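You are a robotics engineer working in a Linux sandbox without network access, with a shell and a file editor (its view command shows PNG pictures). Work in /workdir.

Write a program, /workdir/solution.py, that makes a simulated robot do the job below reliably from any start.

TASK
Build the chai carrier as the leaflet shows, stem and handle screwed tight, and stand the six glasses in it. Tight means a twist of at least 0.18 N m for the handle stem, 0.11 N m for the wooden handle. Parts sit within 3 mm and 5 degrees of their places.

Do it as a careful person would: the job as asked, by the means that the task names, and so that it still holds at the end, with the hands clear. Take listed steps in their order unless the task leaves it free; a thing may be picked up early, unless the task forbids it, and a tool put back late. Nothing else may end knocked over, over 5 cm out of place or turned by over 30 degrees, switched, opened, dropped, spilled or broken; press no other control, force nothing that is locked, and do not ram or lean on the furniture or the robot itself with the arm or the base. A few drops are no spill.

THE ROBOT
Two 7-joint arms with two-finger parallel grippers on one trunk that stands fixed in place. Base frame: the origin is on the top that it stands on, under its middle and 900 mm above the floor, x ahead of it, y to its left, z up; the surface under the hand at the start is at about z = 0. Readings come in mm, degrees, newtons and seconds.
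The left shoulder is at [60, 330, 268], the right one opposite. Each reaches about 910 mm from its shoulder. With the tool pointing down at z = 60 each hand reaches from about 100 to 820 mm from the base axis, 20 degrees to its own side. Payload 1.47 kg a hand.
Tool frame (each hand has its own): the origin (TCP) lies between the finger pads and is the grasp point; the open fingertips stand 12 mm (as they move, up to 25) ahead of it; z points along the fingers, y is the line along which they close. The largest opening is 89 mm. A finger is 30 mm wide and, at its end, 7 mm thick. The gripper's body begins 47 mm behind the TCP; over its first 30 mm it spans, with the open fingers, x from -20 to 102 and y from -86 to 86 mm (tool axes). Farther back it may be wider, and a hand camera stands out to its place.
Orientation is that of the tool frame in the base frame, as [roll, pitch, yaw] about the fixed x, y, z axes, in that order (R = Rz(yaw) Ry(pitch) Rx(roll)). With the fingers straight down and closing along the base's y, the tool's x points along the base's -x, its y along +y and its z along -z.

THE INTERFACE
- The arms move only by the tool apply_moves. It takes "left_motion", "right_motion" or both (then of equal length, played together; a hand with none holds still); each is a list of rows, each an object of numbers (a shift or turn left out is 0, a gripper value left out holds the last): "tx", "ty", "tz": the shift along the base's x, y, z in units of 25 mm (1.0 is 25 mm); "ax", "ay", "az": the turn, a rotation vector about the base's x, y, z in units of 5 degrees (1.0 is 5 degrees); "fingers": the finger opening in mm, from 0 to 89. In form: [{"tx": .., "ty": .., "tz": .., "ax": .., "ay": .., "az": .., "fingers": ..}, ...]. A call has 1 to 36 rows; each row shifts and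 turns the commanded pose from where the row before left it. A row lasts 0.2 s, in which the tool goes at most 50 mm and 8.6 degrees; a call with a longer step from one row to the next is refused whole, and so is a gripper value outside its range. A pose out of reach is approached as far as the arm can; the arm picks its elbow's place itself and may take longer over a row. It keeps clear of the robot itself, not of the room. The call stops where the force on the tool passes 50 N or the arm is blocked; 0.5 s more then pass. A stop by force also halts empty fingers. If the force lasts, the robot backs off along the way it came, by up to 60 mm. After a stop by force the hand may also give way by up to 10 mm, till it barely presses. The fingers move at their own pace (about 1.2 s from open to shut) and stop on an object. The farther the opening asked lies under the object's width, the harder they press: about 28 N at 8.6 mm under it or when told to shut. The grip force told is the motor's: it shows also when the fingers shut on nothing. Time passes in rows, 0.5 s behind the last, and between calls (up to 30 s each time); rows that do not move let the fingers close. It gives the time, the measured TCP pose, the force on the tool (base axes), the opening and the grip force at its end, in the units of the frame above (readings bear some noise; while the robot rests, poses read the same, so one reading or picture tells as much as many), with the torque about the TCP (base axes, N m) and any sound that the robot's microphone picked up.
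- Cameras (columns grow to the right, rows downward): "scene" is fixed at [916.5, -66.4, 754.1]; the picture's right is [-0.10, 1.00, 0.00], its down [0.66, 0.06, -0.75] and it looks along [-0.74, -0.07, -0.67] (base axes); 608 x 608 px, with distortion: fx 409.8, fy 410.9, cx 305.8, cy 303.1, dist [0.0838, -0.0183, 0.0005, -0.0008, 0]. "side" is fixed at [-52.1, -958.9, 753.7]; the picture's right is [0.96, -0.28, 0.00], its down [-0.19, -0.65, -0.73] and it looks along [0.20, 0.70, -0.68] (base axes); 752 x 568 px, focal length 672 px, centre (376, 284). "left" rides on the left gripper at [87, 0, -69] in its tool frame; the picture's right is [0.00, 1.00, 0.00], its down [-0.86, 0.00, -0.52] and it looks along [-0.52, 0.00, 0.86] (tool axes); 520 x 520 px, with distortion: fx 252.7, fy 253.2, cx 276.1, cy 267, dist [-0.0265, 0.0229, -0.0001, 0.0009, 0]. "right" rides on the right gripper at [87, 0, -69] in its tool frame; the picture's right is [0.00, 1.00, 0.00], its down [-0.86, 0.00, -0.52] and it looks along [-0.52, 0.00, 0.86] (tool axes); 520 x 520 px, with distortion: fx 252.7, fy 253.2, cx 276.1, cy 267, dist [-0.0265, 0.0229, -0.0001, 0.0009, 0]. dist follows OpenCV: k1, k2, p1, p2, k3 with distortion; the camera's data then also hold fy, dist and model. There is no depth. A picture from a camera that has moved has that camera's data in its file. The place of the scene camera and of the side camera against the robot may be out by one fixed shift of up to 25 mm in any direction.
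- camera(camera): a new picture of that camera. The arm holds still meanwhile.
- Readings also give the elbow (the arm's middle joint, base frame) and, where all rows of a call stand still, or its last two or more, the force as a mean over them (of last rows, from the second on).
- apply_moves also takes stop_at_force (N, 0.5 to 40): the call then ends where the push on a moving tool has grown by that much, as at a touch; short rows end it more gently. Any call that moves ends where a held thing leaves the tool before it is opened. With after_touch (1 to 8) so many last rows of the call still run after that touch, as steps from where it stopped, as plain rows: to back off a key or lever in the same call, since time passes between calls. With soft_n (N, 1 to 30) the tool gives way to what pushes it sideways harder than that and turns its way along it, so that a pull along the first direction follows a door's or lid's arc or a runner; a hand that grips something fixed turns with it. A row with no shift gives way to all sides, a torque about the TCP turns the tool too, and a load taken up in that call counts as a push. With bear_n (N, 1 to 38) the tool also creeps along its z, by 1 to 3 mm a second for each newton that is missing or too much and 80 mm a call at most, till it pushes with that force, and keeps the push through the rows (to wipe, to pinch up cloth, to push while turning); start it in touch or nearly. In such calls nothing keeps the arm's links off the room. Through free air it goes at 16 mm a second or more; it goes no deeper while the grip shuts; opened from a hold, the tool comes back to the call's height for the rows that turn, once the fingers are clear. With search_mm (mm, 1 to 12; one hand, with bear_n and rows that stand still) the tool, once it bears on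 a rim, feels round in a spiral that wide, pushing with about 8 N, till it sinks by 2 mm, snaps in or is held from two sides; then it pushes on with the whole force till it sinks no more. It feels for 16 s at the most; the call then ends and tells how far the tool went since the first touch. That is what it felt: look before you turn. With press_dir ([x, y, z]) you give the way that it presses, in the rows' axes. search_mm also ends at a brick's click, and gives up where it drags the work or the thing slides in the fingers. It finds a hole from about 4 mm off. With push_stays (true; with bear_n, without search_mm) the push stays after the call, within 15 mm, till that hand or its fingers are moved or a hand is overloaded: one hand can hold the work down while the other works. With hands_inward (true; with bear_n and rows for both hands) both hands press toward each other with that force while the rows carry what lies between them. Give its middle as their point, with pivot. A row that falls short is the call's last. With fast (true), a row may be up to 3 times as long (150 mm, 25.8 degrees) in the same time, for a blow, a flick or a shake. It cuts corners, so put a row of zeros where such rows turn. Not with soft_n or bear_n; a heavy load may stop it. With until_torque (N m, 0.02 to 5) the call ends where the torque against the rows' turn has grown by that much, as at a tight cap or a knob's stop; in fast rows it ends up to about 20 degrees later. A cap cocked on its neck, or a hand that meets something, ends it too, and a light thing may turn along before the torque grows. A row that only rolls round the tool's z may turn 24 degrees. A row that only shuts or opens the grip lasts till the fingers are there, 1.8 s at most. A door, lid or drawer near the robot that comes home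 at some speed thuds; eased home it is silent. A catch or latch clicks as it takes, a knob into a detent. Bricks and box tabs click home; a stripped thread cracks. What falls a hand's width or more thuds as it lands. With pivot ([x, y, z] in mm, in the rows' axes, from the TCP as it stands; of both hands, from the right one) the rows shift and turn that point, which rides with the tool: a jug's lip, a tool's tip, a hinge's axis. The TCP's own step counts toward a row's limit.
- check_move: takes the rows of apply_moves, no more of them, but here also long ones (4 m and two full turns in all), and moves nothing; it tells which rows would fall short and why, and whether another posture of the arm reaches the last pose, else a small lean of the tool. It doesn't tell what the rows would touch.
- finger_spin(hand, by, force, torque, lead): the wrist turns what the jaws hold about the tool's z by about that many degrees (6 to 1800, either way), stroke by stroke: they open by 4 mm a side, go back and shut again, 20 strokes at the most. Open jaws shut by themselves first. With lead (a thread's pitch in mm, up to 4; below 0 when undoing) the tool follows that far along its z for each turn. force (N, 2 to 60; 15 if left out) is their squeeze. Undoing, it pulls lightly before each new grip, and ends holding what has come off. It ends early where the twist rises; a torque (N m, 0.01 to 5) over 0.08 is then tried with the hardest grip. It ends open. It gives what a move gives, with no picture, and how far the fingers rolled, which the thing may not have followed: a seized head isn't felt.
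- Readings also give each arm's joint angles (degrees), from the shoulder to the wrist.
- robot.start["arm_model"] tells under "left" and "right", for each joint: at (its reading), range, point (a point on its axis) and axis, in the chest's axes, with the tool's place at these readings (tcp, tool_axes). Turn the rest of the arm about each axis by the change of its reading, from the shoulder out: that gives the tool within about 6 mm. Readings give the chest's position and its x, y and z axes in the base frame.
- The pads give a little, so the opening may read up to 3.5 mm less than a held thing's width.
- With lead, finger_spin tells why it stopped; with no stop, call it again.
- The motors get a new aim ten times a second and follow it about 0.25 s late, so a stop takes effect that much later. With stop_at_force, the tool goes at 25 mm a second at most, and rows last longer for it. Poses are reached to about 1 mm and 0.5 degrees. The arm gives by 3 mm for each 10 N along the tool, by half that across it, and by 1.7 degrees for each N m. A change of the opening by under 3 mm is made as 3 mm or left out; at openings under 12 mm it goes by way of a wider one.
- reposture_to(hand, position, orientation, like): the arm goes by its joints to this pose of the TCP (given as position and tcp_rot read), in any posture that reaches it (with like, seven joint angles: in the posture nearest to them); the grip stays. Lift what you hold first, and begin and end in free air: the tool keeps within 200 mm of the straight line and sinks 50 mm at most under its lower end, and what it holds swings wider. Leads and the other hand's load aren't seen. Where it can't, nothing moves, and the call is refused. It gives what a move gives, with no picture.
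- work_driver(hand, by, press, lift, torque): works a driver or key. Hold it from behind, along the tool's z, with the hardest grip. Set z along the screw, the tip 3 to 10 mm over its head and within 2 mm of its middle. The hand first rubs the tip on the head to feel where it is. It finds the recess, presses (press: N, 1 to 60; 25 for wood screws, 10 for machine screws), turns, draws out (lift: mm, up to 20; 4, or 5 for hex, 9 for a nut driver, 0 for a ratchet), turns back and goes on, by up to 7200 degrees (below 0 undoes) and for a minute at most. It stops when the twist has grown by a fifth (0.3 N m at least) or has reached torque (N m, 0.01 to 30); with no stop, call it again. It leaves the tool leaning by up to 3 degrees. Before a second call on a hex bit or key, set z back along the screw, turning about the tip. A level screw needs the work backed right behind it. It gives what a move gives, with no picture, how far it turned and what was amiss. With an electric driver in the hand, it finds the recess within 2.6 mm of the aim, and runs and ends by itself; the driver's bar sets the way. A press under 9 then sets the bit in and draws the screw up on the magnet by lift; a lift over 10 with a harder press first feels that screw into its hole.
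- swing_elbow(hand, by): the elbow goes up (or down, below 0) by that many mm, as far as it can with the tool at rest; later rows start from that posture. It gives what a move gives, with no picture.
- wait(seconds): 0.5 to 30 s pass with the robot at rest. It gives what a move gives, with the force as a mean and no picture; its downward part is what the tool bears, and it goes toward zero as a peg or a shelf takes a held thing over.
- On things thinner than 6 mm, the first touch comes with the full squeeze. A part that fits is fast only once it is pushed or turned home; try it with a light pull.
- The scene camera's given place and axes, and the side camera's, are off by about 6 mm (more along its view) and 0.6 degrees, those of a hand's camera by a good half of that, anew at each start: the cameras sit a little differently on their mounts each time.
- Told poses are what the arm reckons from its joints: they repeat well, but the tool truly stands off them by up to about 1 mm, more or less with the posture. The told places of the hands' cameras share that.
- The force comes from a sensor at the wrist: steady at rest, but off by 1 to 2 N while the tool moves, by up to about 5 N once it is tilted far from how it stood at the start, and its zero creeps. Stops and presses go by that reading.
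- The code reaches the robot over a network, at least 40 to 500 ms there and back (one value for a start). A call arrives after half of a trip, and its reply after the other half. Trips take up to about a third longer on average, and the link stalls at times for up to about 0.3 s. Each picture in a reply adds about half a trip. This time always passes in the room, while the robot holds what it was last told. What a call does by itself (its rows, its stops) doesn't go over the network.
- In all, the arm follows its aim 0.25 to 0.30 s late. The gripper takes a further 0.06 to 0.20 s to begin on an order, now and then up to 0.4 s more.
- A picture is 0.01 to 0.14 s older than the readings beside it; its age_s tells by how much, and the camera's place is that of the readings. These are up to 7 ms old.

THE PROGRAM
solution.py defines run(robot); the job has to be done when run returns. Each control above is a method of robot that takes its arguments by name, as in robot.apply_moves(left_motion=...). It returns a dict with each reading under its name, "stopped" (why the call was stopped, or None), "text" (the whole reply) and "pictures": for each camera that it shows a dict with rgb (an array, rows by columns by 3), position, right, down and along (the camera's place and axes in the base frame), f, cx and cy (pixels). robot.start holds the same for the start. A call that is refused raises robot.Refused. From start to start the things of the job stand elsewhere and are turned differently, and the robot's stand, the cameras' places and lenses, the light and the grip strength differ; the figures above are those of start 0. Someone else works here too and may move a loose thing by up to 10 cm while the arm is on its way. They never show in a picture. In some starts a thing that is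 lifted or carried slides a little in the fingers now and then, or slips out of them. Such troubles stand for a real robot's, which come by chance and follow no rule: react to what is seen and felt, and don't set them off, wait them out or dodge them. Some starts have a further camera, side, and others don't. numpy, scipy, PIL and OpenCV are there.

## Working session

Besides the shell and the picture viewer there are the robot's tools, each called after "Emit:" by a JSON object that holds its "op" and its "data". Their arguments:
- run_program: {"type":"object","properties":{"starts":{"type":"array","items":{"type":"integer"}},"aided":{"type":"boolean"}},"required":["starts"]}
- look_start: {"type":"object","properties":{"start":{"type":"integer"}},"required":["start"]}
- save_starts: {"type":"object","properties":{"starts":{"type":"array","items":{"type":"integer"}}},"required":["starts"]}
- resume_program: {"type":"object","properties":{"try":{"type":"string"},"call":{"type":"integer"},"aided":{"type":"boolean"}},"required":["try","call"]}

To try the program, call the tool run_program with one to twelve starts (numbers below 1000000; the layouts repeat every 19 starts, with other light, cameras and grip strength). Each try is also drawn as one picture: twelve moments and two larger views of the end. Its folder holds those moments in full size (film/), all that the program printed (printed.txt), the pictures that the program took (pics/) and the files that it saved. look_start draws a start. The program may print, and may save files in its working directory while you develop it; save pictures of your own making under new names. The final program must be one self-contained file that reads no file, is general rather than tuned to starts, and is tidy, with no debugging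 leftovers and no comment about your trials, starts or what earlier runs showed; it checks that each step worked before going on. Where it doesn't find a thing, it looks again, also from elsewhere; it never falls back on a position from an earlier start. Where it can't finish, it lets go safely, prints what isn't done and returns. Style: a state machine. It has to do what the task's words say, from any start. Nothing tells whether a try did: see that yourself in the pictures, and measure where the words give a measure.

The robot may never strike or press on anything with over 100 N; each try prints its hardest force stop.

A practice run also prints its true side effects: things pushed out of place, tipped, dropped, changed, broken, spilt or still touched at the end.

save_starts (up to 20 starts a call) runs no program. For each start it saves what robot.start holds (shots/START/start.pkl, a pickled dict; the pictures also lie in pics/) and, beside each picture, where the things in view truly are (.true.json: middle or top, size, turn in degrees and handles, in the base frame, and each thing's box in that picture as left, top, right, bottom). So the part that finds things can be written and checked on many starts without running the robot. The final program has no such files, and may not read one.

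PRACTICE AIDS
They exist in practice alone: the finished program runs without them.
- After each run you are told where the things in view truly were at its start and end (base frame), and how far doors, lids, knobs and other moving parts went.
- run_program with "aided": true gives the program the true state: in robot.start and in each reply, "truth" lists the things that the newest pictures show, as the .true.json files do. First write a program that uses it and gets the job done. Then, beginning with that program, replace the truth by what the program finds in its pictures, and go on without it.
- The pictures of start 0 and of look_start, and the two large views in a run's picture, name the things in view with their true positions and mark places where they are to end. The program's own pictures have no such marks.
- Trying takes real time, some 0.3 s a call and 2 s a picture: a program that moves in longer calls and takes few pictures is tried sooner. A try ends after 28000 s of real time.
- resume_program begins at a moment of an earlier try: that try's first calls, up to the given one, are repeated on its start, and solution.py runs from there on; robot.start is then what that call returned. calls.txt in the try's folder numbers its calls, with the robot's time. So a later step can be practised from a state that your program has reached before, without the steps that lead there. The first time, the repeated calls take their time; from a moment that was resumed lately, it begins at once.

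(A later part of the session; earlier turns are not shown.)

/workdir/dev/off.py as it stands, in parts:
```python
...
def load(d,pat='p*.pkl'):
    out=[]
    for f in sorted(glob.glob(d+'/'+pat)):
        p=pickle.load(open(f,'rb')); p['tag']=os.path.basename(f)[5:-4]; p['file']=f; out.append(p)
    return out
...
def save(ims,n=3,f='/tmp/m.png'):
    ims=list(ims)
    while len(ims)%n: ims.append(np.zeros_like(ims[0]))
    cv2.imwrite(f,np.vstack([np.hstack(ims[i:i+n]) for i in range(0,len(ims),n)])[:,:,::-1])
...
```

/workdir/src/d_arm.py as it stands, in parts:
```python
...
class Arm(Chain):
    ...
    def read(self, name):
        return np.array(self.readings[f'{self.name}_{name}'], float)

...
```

View /tmp/m.png

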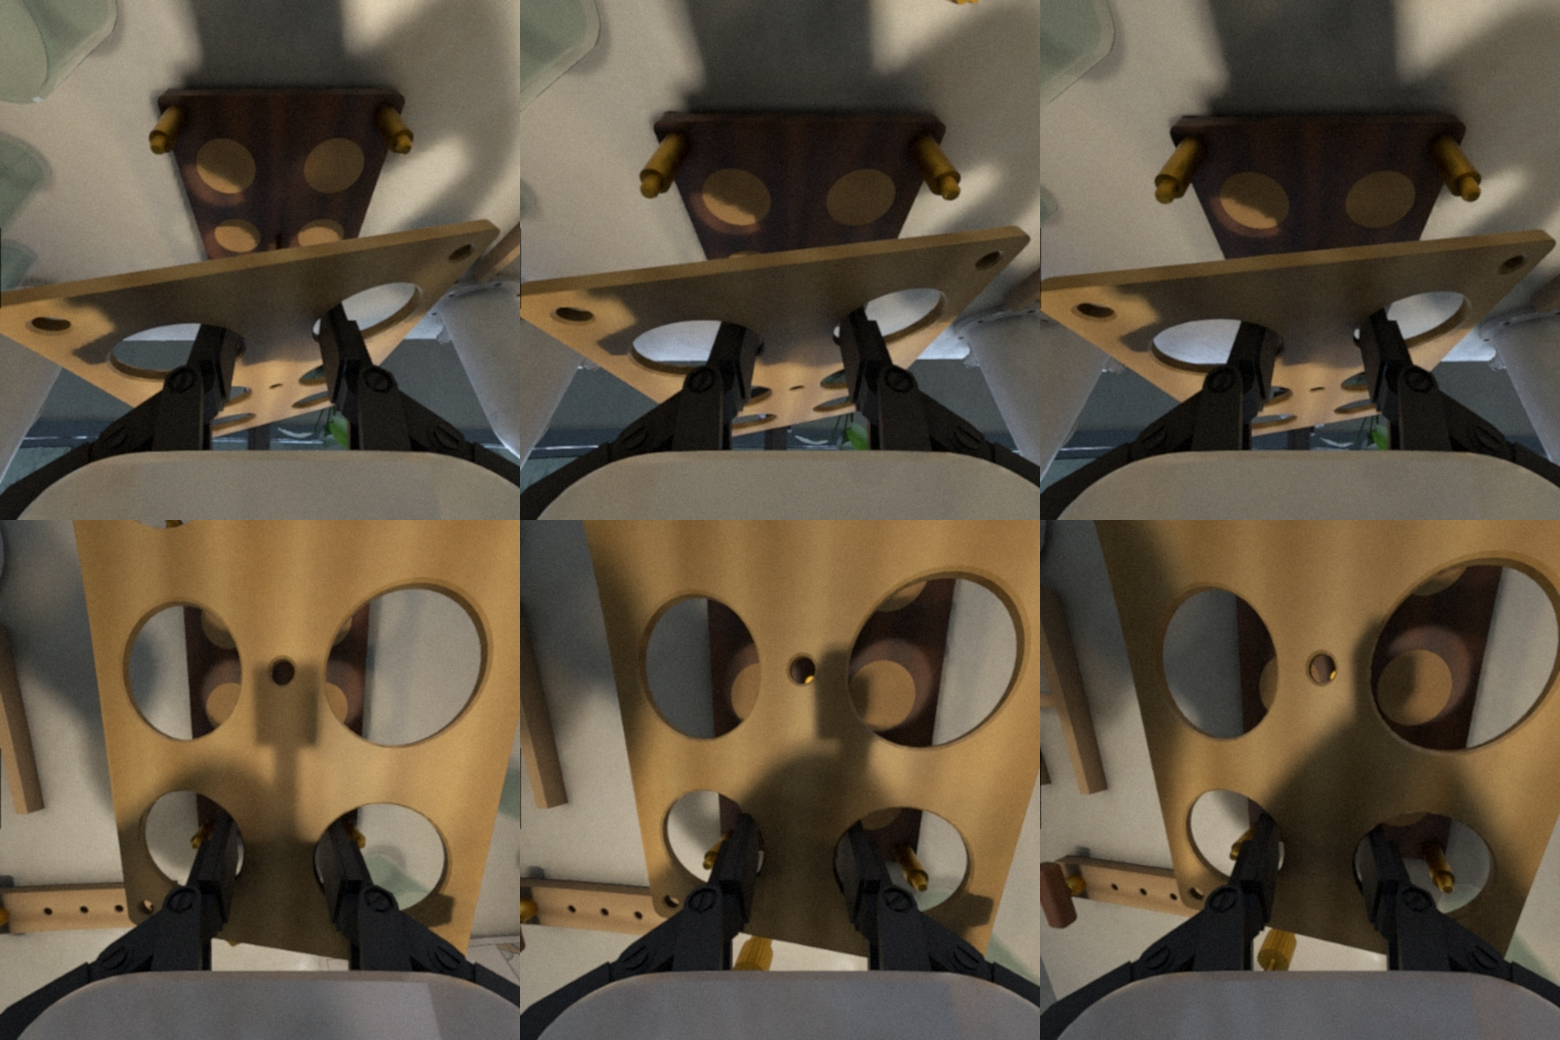

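```bash
cd /workdir; export OMP_NUM_THREADS=1; ls runs/026_start96/film shots/1/pics; awk '$1>440 && $1<462' runs/026_start96/moves.txt | cut -c1-175 | sed 's/apply_moves right//'; python - <<'E'
exec(open('/workdir/dev/off.py').read())
ims=[pickle.load(open(glob.glob('/workdir/runs/026_start96/p%03d*'%i)[0],'rb'))['rgb'] for i in (28,7)]
sc=cv2.imread(glob.glob('/workdir/shots/1/pics/*scene.png')[0])[:,:,::-1]
ims.append(cv2.resize(sc[220:420,110:310],(520,520),interpolation=cv2.INTER_CUBIC))
save([(255*(i/255.)**.7).astype(np.uint8) for i in ims],3)
E
```

```text
runs/026_start96/film:
00_0s.png
01_31s.png
02_63s.png
03_88s.png
04_112s.png
05_143s.png
06_188s.png
07_234s.png
08_291s.png
09_359s.png
10_471s.png
11_566s.png

shots/1/pics:
000_left.json
000_left.png
000_left.true.json
000_right.json
000_right.png
000_right.true.json
000_scene.json
000_scene.png
000_scene.true.json
000_side.json
000_side.png
000_side.true.json
 440.1  1 {} [298.8 -25.8  92.3] w 42.4 F [ 0.9 -0.3 -0.9] T [0.04, 0.04, -0.03] q [  43.4    9.3    4.7  128.1    7.6   60.4 -135.2]  
 442.7  10 {} [298.6 -33.5  85.7] w 42.4 F [ 1.1 -0.5 -0.8] T [0.05, 0.05, -0.03] q [  42.9    9.4    4.6  129.3    7.4   59.7 -135.9]  
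 445.2  9 {} [298.9 -33.1  76.4] w 42.4 F [ 1.7 -1.3  5. ] T [-0.42, -0.19, -0.01] q [  43.2   10.7    4.7  129.3    6.5   58.4 -134.8]  
 446.1  1 {} [298.8 -33.6  79.1] w 42.4 F [ 1.  -0.3 -0.8] T [0.04, 0.04, -0.03] q [  42.7   10.2    4.7  129.5    7.5   58.6 -136. ]  
 447.7  5 {} [299.  -33.1  76.3] w 42.4 F [ 0.6 -2.6  5.6] T [-0.47, -0.13, 0.03] q [  43.1   10.9    4.8  129.1    6.5   58.6 -134.9]  
 448.6  1 {} [298.4 -33.   79.2] w 42.4 F [ 1.  -0.6 -1. ] T [0.04, 0.02, -0.02] q [  42.6   10.2    4.9  129.5    7.6   58.5 -136.3]  
 450.2  5 {} [299.8 -33.9  76.1] w 42.4 F [ 1.1 -0.6  5.4] T [-0.41, -0.15, 0.12] q [  42.8   10.8    4.8  129.3    6.8   58.5 -134.9]  
 451.1  1 {} [298.2 -34.4  79. ] w 42.4 F [ 1.  -0.3 -1. ] T [0.05, 0.05, -0.02] q [  42.4   10.1    4.8  129.7    7.9   58.6 -135.8]  
 453.0  6 {} [299.  -32.5  75.9] w 42.4 F [ 0.6 -2.   5.6] T [-0.5, -0.19, -0.13] q [  42.9   11.     5.1  129.1    6.3   58.5 -135.1]  
 453.8  1 {} [298.7 -32.7  78.5] w 42.4 F [ 1.  -0.4 -0.7] T [0.04, 0.05, -0.04] q [  42.5   10.4    5.2  129.4    7.2   58.6 -136.5]  
 455.7  6 {} [299.4 -34.4  76.2] w 42.4 F [1.7 0.4 5.5] T [-0.46, -0.14, 0.05] q [  42.4   10.6    5.   129.6    7.    58.2 -134.9]  
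 456.6  1 {} [298.6 -35.5  78.8] w 42.4 F [ 1.  -0.1 -0.8] T [0.02, 0.04, -0.01] q [  42.     9.9    5.1  130.     8.    58.4 -135.9]  
 458.4  6 {} [299.9 -33.7  75.5] w 42.4 F [-1.2 -1.3  6.4] T [-0.49, -0.14, -0.01] q [  42.4   10.9    5.2  129.3    6.7   58.3 -135. ]  
 459.3  1 {} [299.7 -34.   78.8] w 42.4 F [ 0.9 -0.2 -0.8] T [0.03, 0.04, -0.03] q [  42.    10.3    5.2  129.5    7.6   58.5 -136.1]  
 461.0  5 {} [299.1 -32.9  75.3] w 42.4 F [ 0.  -2.8  6.1] T [-0.5, -0.12, 0.1] q [  42.4   11.     5.4  129.1    6.6   58.5 -135. ]  
 461.8  1 {} [299.  -33.1  78. ] w 42.4 F [ 0.9 -0.7 -1.2] T [0.0, 0.02, 0.03] q [  42.    10.4    5.4  129.6    7.6   58.3 -136. ]  
```

View /tmp/m.png

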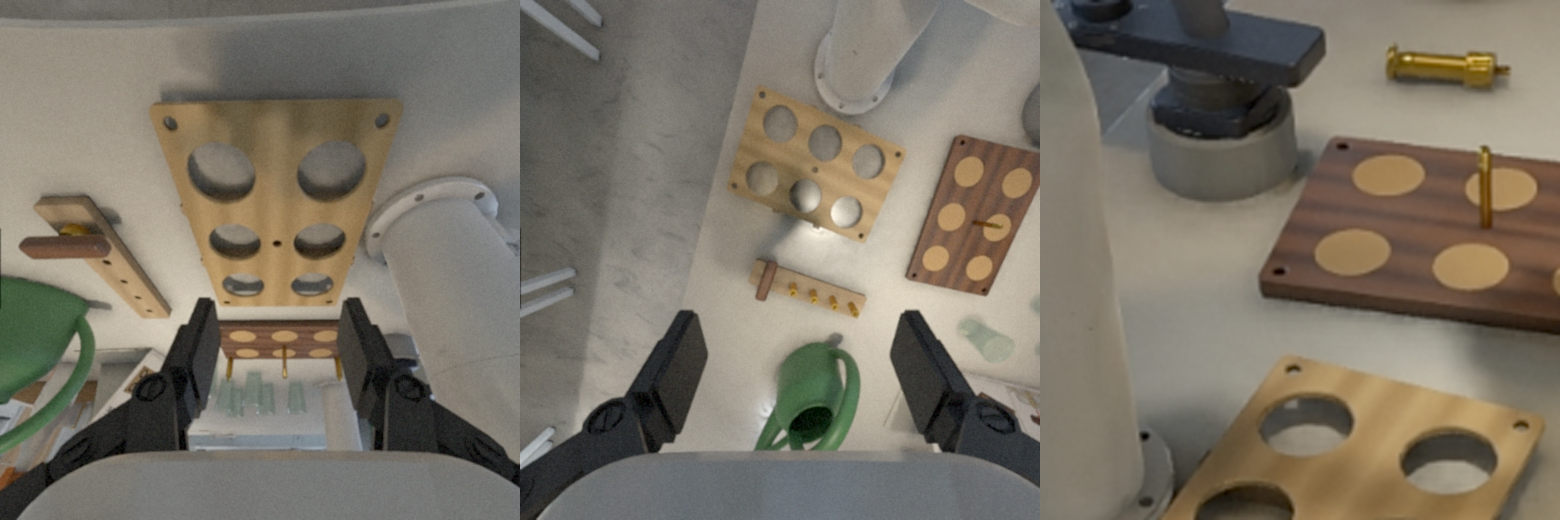

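```bash
cd /workdir; awk '$1>415 && $1<436' runs/026_start96/moves.txt | cut -c1-175 | sed 's/apply_moves right//'; awk '$1>415 && $1<436' runs/026_start96/log.txt | grep "grasped\|inspect" | cut -c1-170; echo; awk '$1>200 && $1<211' runs/023_start1/moves.txt | cut -c1-175 | sed 's/apply_moves right//'; for s in 98 100 99; do grep -A5 "grasp rack" runs/026_start$s/log.txt | grep -h "grasp rack\|grasped" | cut -c1-150; t=$(grep -A5 "grasp rack" runs/026_start$s/log.txt | grep grasped | awk '{print $1}'); awk -v t=$t '$1>t && $1<t+3.5' runs/026_start$s/moves.txt | cut -c1-115; done
```

```text
 416.6 reposture_to right 0 {} [ 330.3 -286.5  191.6] w 59.6 F [ 0.8 -0.1  0.1] T [0.01, 0.11, 0.02] q [  -2.   -25.4    0.3  146.6   14.    73.5 -140.2]  
 418.2 reposture_to right 0 {} [ 218.6 -414.4  170.7] w 59.6 F [ 0.7 -0.1  0. ] T [0.01, 0.1, 0.03] q [ -43.8  -49.1   -2.6  164.7   12.9   78.5 -137.5]  
 421.1  5 {} [ 219.1 -413.1   75.4] w 59.6 F [0.6 0.1 0. ] T [-0.02, 0.09, 0.03] q [ -41.7  -35.1   -2.5  174.5   16.4   55.2 -142.8]  
 423.5  9 {'stop_at_force': 7} [ 219.2 -413.7   32.8] w 59.6 F [0.6 0.2 0. ] T [-0.02, 0.09, 0.03] q [ -38.   -22.6   -4.3  176.1   20.8   41.4 -147.4]  
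 425.0  1 {} [ 219.3 -413.8   32.9] w 43.6 F [ 0.5 -0.2  0.3] T [-0.08, 0.13, 0.05] q [ -38.   -22.7   -4.2  176.1   20.7   41.3 -147.3]  
 426.5  4 {} [ 218.5 -413.    51.5] w 44.0 F [-0.7 -0.5 -7.2] T [-0.5, -0.38, 0.12] q [ -39.6  -30.3   -3.7  176.8   17.9   47.  -144.9]  
 427.9  4 {} [ 219.3 -413.4  169.8] w 44.4 F [ 0.8  0.  -1. ] T [-0.11, 0.12, 0.04] q [ -43.6  -49.1   -2.2  164.8   13.    78.4 -137.2]  
 429.7 reposture_to right 0 {} [ 329.5 -283.7  192.7] w 44.4 F [ 0.8 -0.2 -1. ] T [-0.04, 0.05, 0.02] q [   0.2  -25.7   -1.7  146.7   13.9   73.6 -139.9]  
 432.2 reposture_to right 0 {} [300.  -36.2 169.8] w 43.2 F [ 1.  -0.3 -0.8] T [0.03, 0.05, 0.0] q [  41.6   -2.3    1.4  128.6   14.8   68.7 -142.8]  
 434.0  4 {} [298.6 -26.2 139.3] w 43.2 F [ 1.2 -0.4 -1. ] T [0.04, 0.09, -0.04] q [  43.7    4.4    4.2  125.5    7.5   68.  -134.7]  
 425.0   grasped w 43.6 hold [72.7  0.  40.1] F [ 0.5 -0.2  0.3] q [ -38.   -22.7   -4.2  176.1   20.7   41.3 -147.3]
 432.2   picture 40 inspect
 432.2   inspect [73.   2.4 36.9] w 43.2 true-est(tool) [0.4 0.  2. ] tilt 10 est tilt 8.9 

 201.0  9 {'stop_at_force': 7} [ 266.8 -299.3   33.1] w 49.8 F [-0.1 -0.3  0.2] T [0.04, 0.01, 0.02] q [  51.6  -43.2  -64.6  176.5  -61.6   44.9 -131.4]  
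 202.4  1 {} [ 266.7 -299.3   33.2] w 31.5 F [-0.4 -0.3  0.6] T [0.04, 0.01, 0.0] q [  51.5  -43.3  -64.6  176.5  -61.6   45.  -131.4]  
 203.9  4 {} [ 266.4 -299.    53.7] w 31.9 F [-0.6 -0.6 -3.4] T [0.11, -0.38, 0.05] q [  48.   -51.   -58.6  176.9  -57.2   52.2 -133.6]  
 205.4  4 {} [ 266.2 -299.3  170.4] w 32.3 F [-0.3 -0.4 -1.4] T [0.09, -0.08, 0.01] q [  50.6  -68.8  -37.3  165.9  -35.1   80.3 -136.5]  
 206.3 reposture_to left 0 {} [ 71.4 652.5 348.5] w 88.9 F [-0.1  0.  -0.1] T [0.02, -0.02, -0.01] q [-85.  -29.9  -2.3 124.9  -1.   85.1   0.8]  
 208.2 reposture_to right 0 {} [ 374.8 -200.6  309.2] w 32.3 F [-1.2 -0.6 -0.6] T [0.07, -0.16, 0.03] q [ 53.8 -51.4 -21.  149.1 -30.6  59.9 -90.9]  
 210.3 reposture_to right 0 {} [256.5 -83.5 169.9] w 31.9 F [-0.2 -0.5 -0.8] T [0.02, -0.05, 0.01] q [ 53.6 -26.4  -2.  152.1  -1.2  54.5 -34.9]  
 345.4 grasp rack[ 257. -343.   23.] plan(29,left,g12)
 360.7   grasped w 41.6 hold [-78.2   0.   13.4] F [-0.4  0.   0.3] q [ 71.2  45.1  -1.4  84.3   1.4  50.7 146.9]
 362.4 apply_moves left 4 {} [ 275.5 -266.5   53.5] w 41.6 F [ 0.   0.  -1.6] T [0.08, -0.02, 0.0] q [ 71.3  43.3  
 364.1 apply_moves left 4 {} [ 275.2 -266.1  169.6] w 41.6 F [-0.1  0.  -1.6] T [0.09, -0.03, 0.0] q [ 71.4  35.5  
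 270.3 grasp rack[ 244. -346.   23.] plan(39,right,g12)
 280.4   grasped w 41.6 hold [-78.    0.   13.7] F [0.4 0.  1.2] q [-12.6 -22.2 -15.  176.9 -13.7  25.2  55.3]
 281.9 apply_moves right 4 {} [ 270.2 -418.8   53.8] w 41.6 F [ 0.3  0.5 -0.7] T [-0.13, 0.03, 0.0] q [-12.9 -29.2 
 283.4 apply_moves right 4 {} [ 270.9 -419.2  169.5] w 41.6 F [0.4 0.3 0. ] T [-0.11, 0.05, 0.0] q [-11.2 -50.2 -11
 364.8 grasp rack[ 246. -408.   23.] plan(34,right,g12)
 379.4   grasped w 42.0 hold [-78.3   0.   13.9] F [0.1 0.5 0.3] q [-40.1 -19.3  -0.3 175.3  -0.3  23.8  52.1]
 381.1 apply_moves right 4 {} [ 242.7 -484.9   53.5] w 42.0 F [ 0.3  0.5 -1.2] T [-0.16, 0.03, -0.03] q [-40.  -25.
 382.8 apply_moves right 4 {} [ 242.7 -484.5  170.6] w 42.0 F [ 0.3  0.4 -0.8] T [-0.15, 0.03, -0.03] q [-40.  -46.
```

```bash
cd /workdir; awk '$1>346 && $1<372' runs/026_start96/moves.txt | cut -c1-150 | sed 's/apply_moves right//'; awk '$1>552' runs/026_start96/moves.txt | cut -c1-150 | sed 's/apply_moves right//'
```

```text
 346.1  5 {} [298.9 -35.  122. ] w 43.2 F [ 0.8  0.  -1.2] T [0.0, 0.05, 0.0] q [ 38.4   2.5   5.1 131.8  15.9  61.3  35.1]  
 347.8  5 {} [299.  -35.  169.9] w 43.2 F [ 0.8 -0.1 -1.3] T [0.02, 0.05, 0.0] q [ 37.9  -1.8   5.1 128.   15.   69.5  36.6]  
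 349.7 reposture_to right 0 {} [ 331.2 -285.7  191.6] w 42.4 F [ 0.6  0.1 -1.2] T [-0.07, 0.05, 0.03] q [ -3.4 -25.    2.  146.1  14.2  73.9  39. ]  
 351.3 reposture_to right 0 {} [ 220.5 -415.5  170. ] w 42.4 F [ 0.5  0.2 -1.3] T [-0.1, 0.07, 0.02] q [-44.1 -47.7  -1.8 164.1  13.2  78.3  41.6]  
 352.9  4 {} [ 220.1 -415.8   82.5] w 42.4 F [ 2.7  0.  -0.1] T [-0.02, 0.15, -0.13] q [-42.4 -35.4  -2.1 173.3  16.1  57.1  37. ]  
 354.2  8 {'stop_at_force': 3} [ 220.4 -415.2   73.4] w 42.4 F [ 1.9  0.  -2.1] T [-0.16, 0.0, -0.07] q [-41.8 -33.6  -2.1 174.1  16.
 356.9  10 {} [ 220.1 -415.7  170.6] w 42.4 F [ 0.4  0.3 -1.4] T [-0.11, 0.05, 0.01] q [-43.7 -48.   -2.3 164.1  12.8  78.3  41.9]  
 357.8 reposture_to right 0 {} [ 220.  -415.5  170.1] w 42.4 F [ 0.4  0.2 -1.4] T [-0.11, 0.06, 0.02] q [-43.7 -48.   -2.3 164.2  12.8  78.3  41.9]  
 359.4  4 {} [ 220.  -415.7   82.1] w 42.4 F [ 2.3  0.1 -0.2] T [-0.02, 0.14, -0.12] q [-41.9 -35.3  -2.7 173.3  15.7  56.9  37.2]  
 360.6  8 {'stop_at_force': 3} [ 220.2 -416.    76.6] w 42.4 F [ 1.3  0.5 -1.8] T [-0.14, 0.04, -0.06] q [-41.7 -34.2  -2.6 173.7  16
 363.2  10 {} [ 219.9 -415.6  170.2] w 42.4 F [ 0.6  0.2 -1.3] T [-0.1, 0.09, 0.02] q [-43.2 -48.   -2.6 164.2  12.5  78.2  42.3]  
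 364.2 reposture_to right 0 {} [ 220.  -415.3  169.9] w 42.4 F [ 0.5  0.2 -1.3] T [-0.1, 0.08, 0.02] q [-44.2 -48.   -1.6 164.2  13.2  78.3  41.7]  
 365.7  4 {} [ 220.4 -415.4   82.1] w 42.4 F [ 1.6 -0.1 -0.7] T [-0.05, 0.11, -0.04] q [-42.3 -35.4  -1.8 173.3  16.1  57.   37.1]  
 368.2  8 {'stop_at_force': 3} [ 219.9 -415.6   44.8] w 42.4 F [ 0.3  0.3 -1.5] T [-0.12, 0.05, 0.02] q [-40.1 -25.5  -2.6 175.1  19.
 370.1  4 {} [ 220.1 -415.3   68.6] w 59.6 F [ 0.5  0.3 -0.2] T [-0.03, 0.07, 0.02] q [-41.6 -32.4  -2.1 174.3  16.8  53.1  36. ]  
 371.5  4 {} [ 220.3 -415.2  169.9] w 59.6 F [ 0.4  0.2 -0.2] T [-0.02, 0.05, 0.01] q [-43.5 -48.2  -2.1 164.3  12.8  78.2  42.2]  
 552.4  5 {} [296.4 -34.1 119.9] w 41.2 F [ 0.8 -0.3 -1.3] T [0.02, 0.04, -0.04] q [  40.5    4.6   11.2  128.6   -1.4   63.9 -125.1]
 554.1  5 {} [297.1 -33.8 168.8] w 41.2 F [ 0.8 -0.3 -1.4] T [0.01, 0.05, -0.04] q [  40.2    0.3   11.4  124.8   -0.5   71.9 -125.9]
 556.4 reposture_to right 0 {} [ 222.  -410.5  170.1] w 41.2 F [ 0.5  0.  -1.1] T [-0.1, 0.09, 0.02] q [ -28.9  -42.4   -0.5  160.3    2.    79.1 -117
 557.9  4 {} [ 222.7 -411.    80.4] w 40.4 F [ 3.  -0.1  0.2] T [0.03, 0.2, -0.14] q [ -27.7  -29.7   -1.7  169.2    2.    57.7 -117.
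 559.1  8 {'stop_at_force': 3} [ 222.7 -411.1   77.8] w 40.4 F [ 1.3  0.2 -1.6] T [-0.1, 0.04, -0.07] q [ -27.6  -29.2   -1.7  169.4 
 560.7  14 {'stop_at_force': 4} [ 223.  -411.2   63.9] w 40.4 F [ 1.5 -0.3 -1. ] T [-0.06, 0.14, -0.02] q [ -27.2  -25.7   -2.4  170.
 562.0  1 {} [ 222.2 -410.4   63.9] w 60.4 F [ 0.6  0.  -0.2] T [0.0, 0.1, 0.02] q [ -27.1  -26.5   -2.1  170.5    1.9   52.9 -118.4]
 565.2  13 {} [ 222.5 -410.8  250.3] w 60.4 F [ 0.5 -0.1 -0.3] T [0.02, 0.09, 0.01] q [ -26.5  -45.2   -2.3  148.5    1.1   93.6 -116
 566.1 apply_moves left 1 {} [ 71.3 652.4 348.3] w 27.6 F [-0.5 -0.3  0.1] T [0.04, -0.04, 0.01] q [-85.  -30.1  -2.1 125.1  -1.2  84.9   1.1]  
```

```bash
cd /workdir; ls; wc -l src/*.py; ls runs | tail -20
```

```text
build.sh
dev
pics
runs
shots
solution.py
src
start0
tools_truth.py
   66 src/a_head.py
  153 src/b_things.py
   98 src/c_body.py
  262 src/d_arm.py
  205 src/e_view.py
  158 src/f_plan.py
  185 src/g_eyes.py
  229 src/h_hands.py
  215 src/i_job.py
 1571 total
023_start5
023_start6
023_start7
023_start8
023_start9
024_start0
024_start19
025_start0
026_start100
026_start101
026_start102
026_start103
026_start104
026_start105
026_start106
026_start95
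026_start96
026_start97
026_start98
026_start99
```

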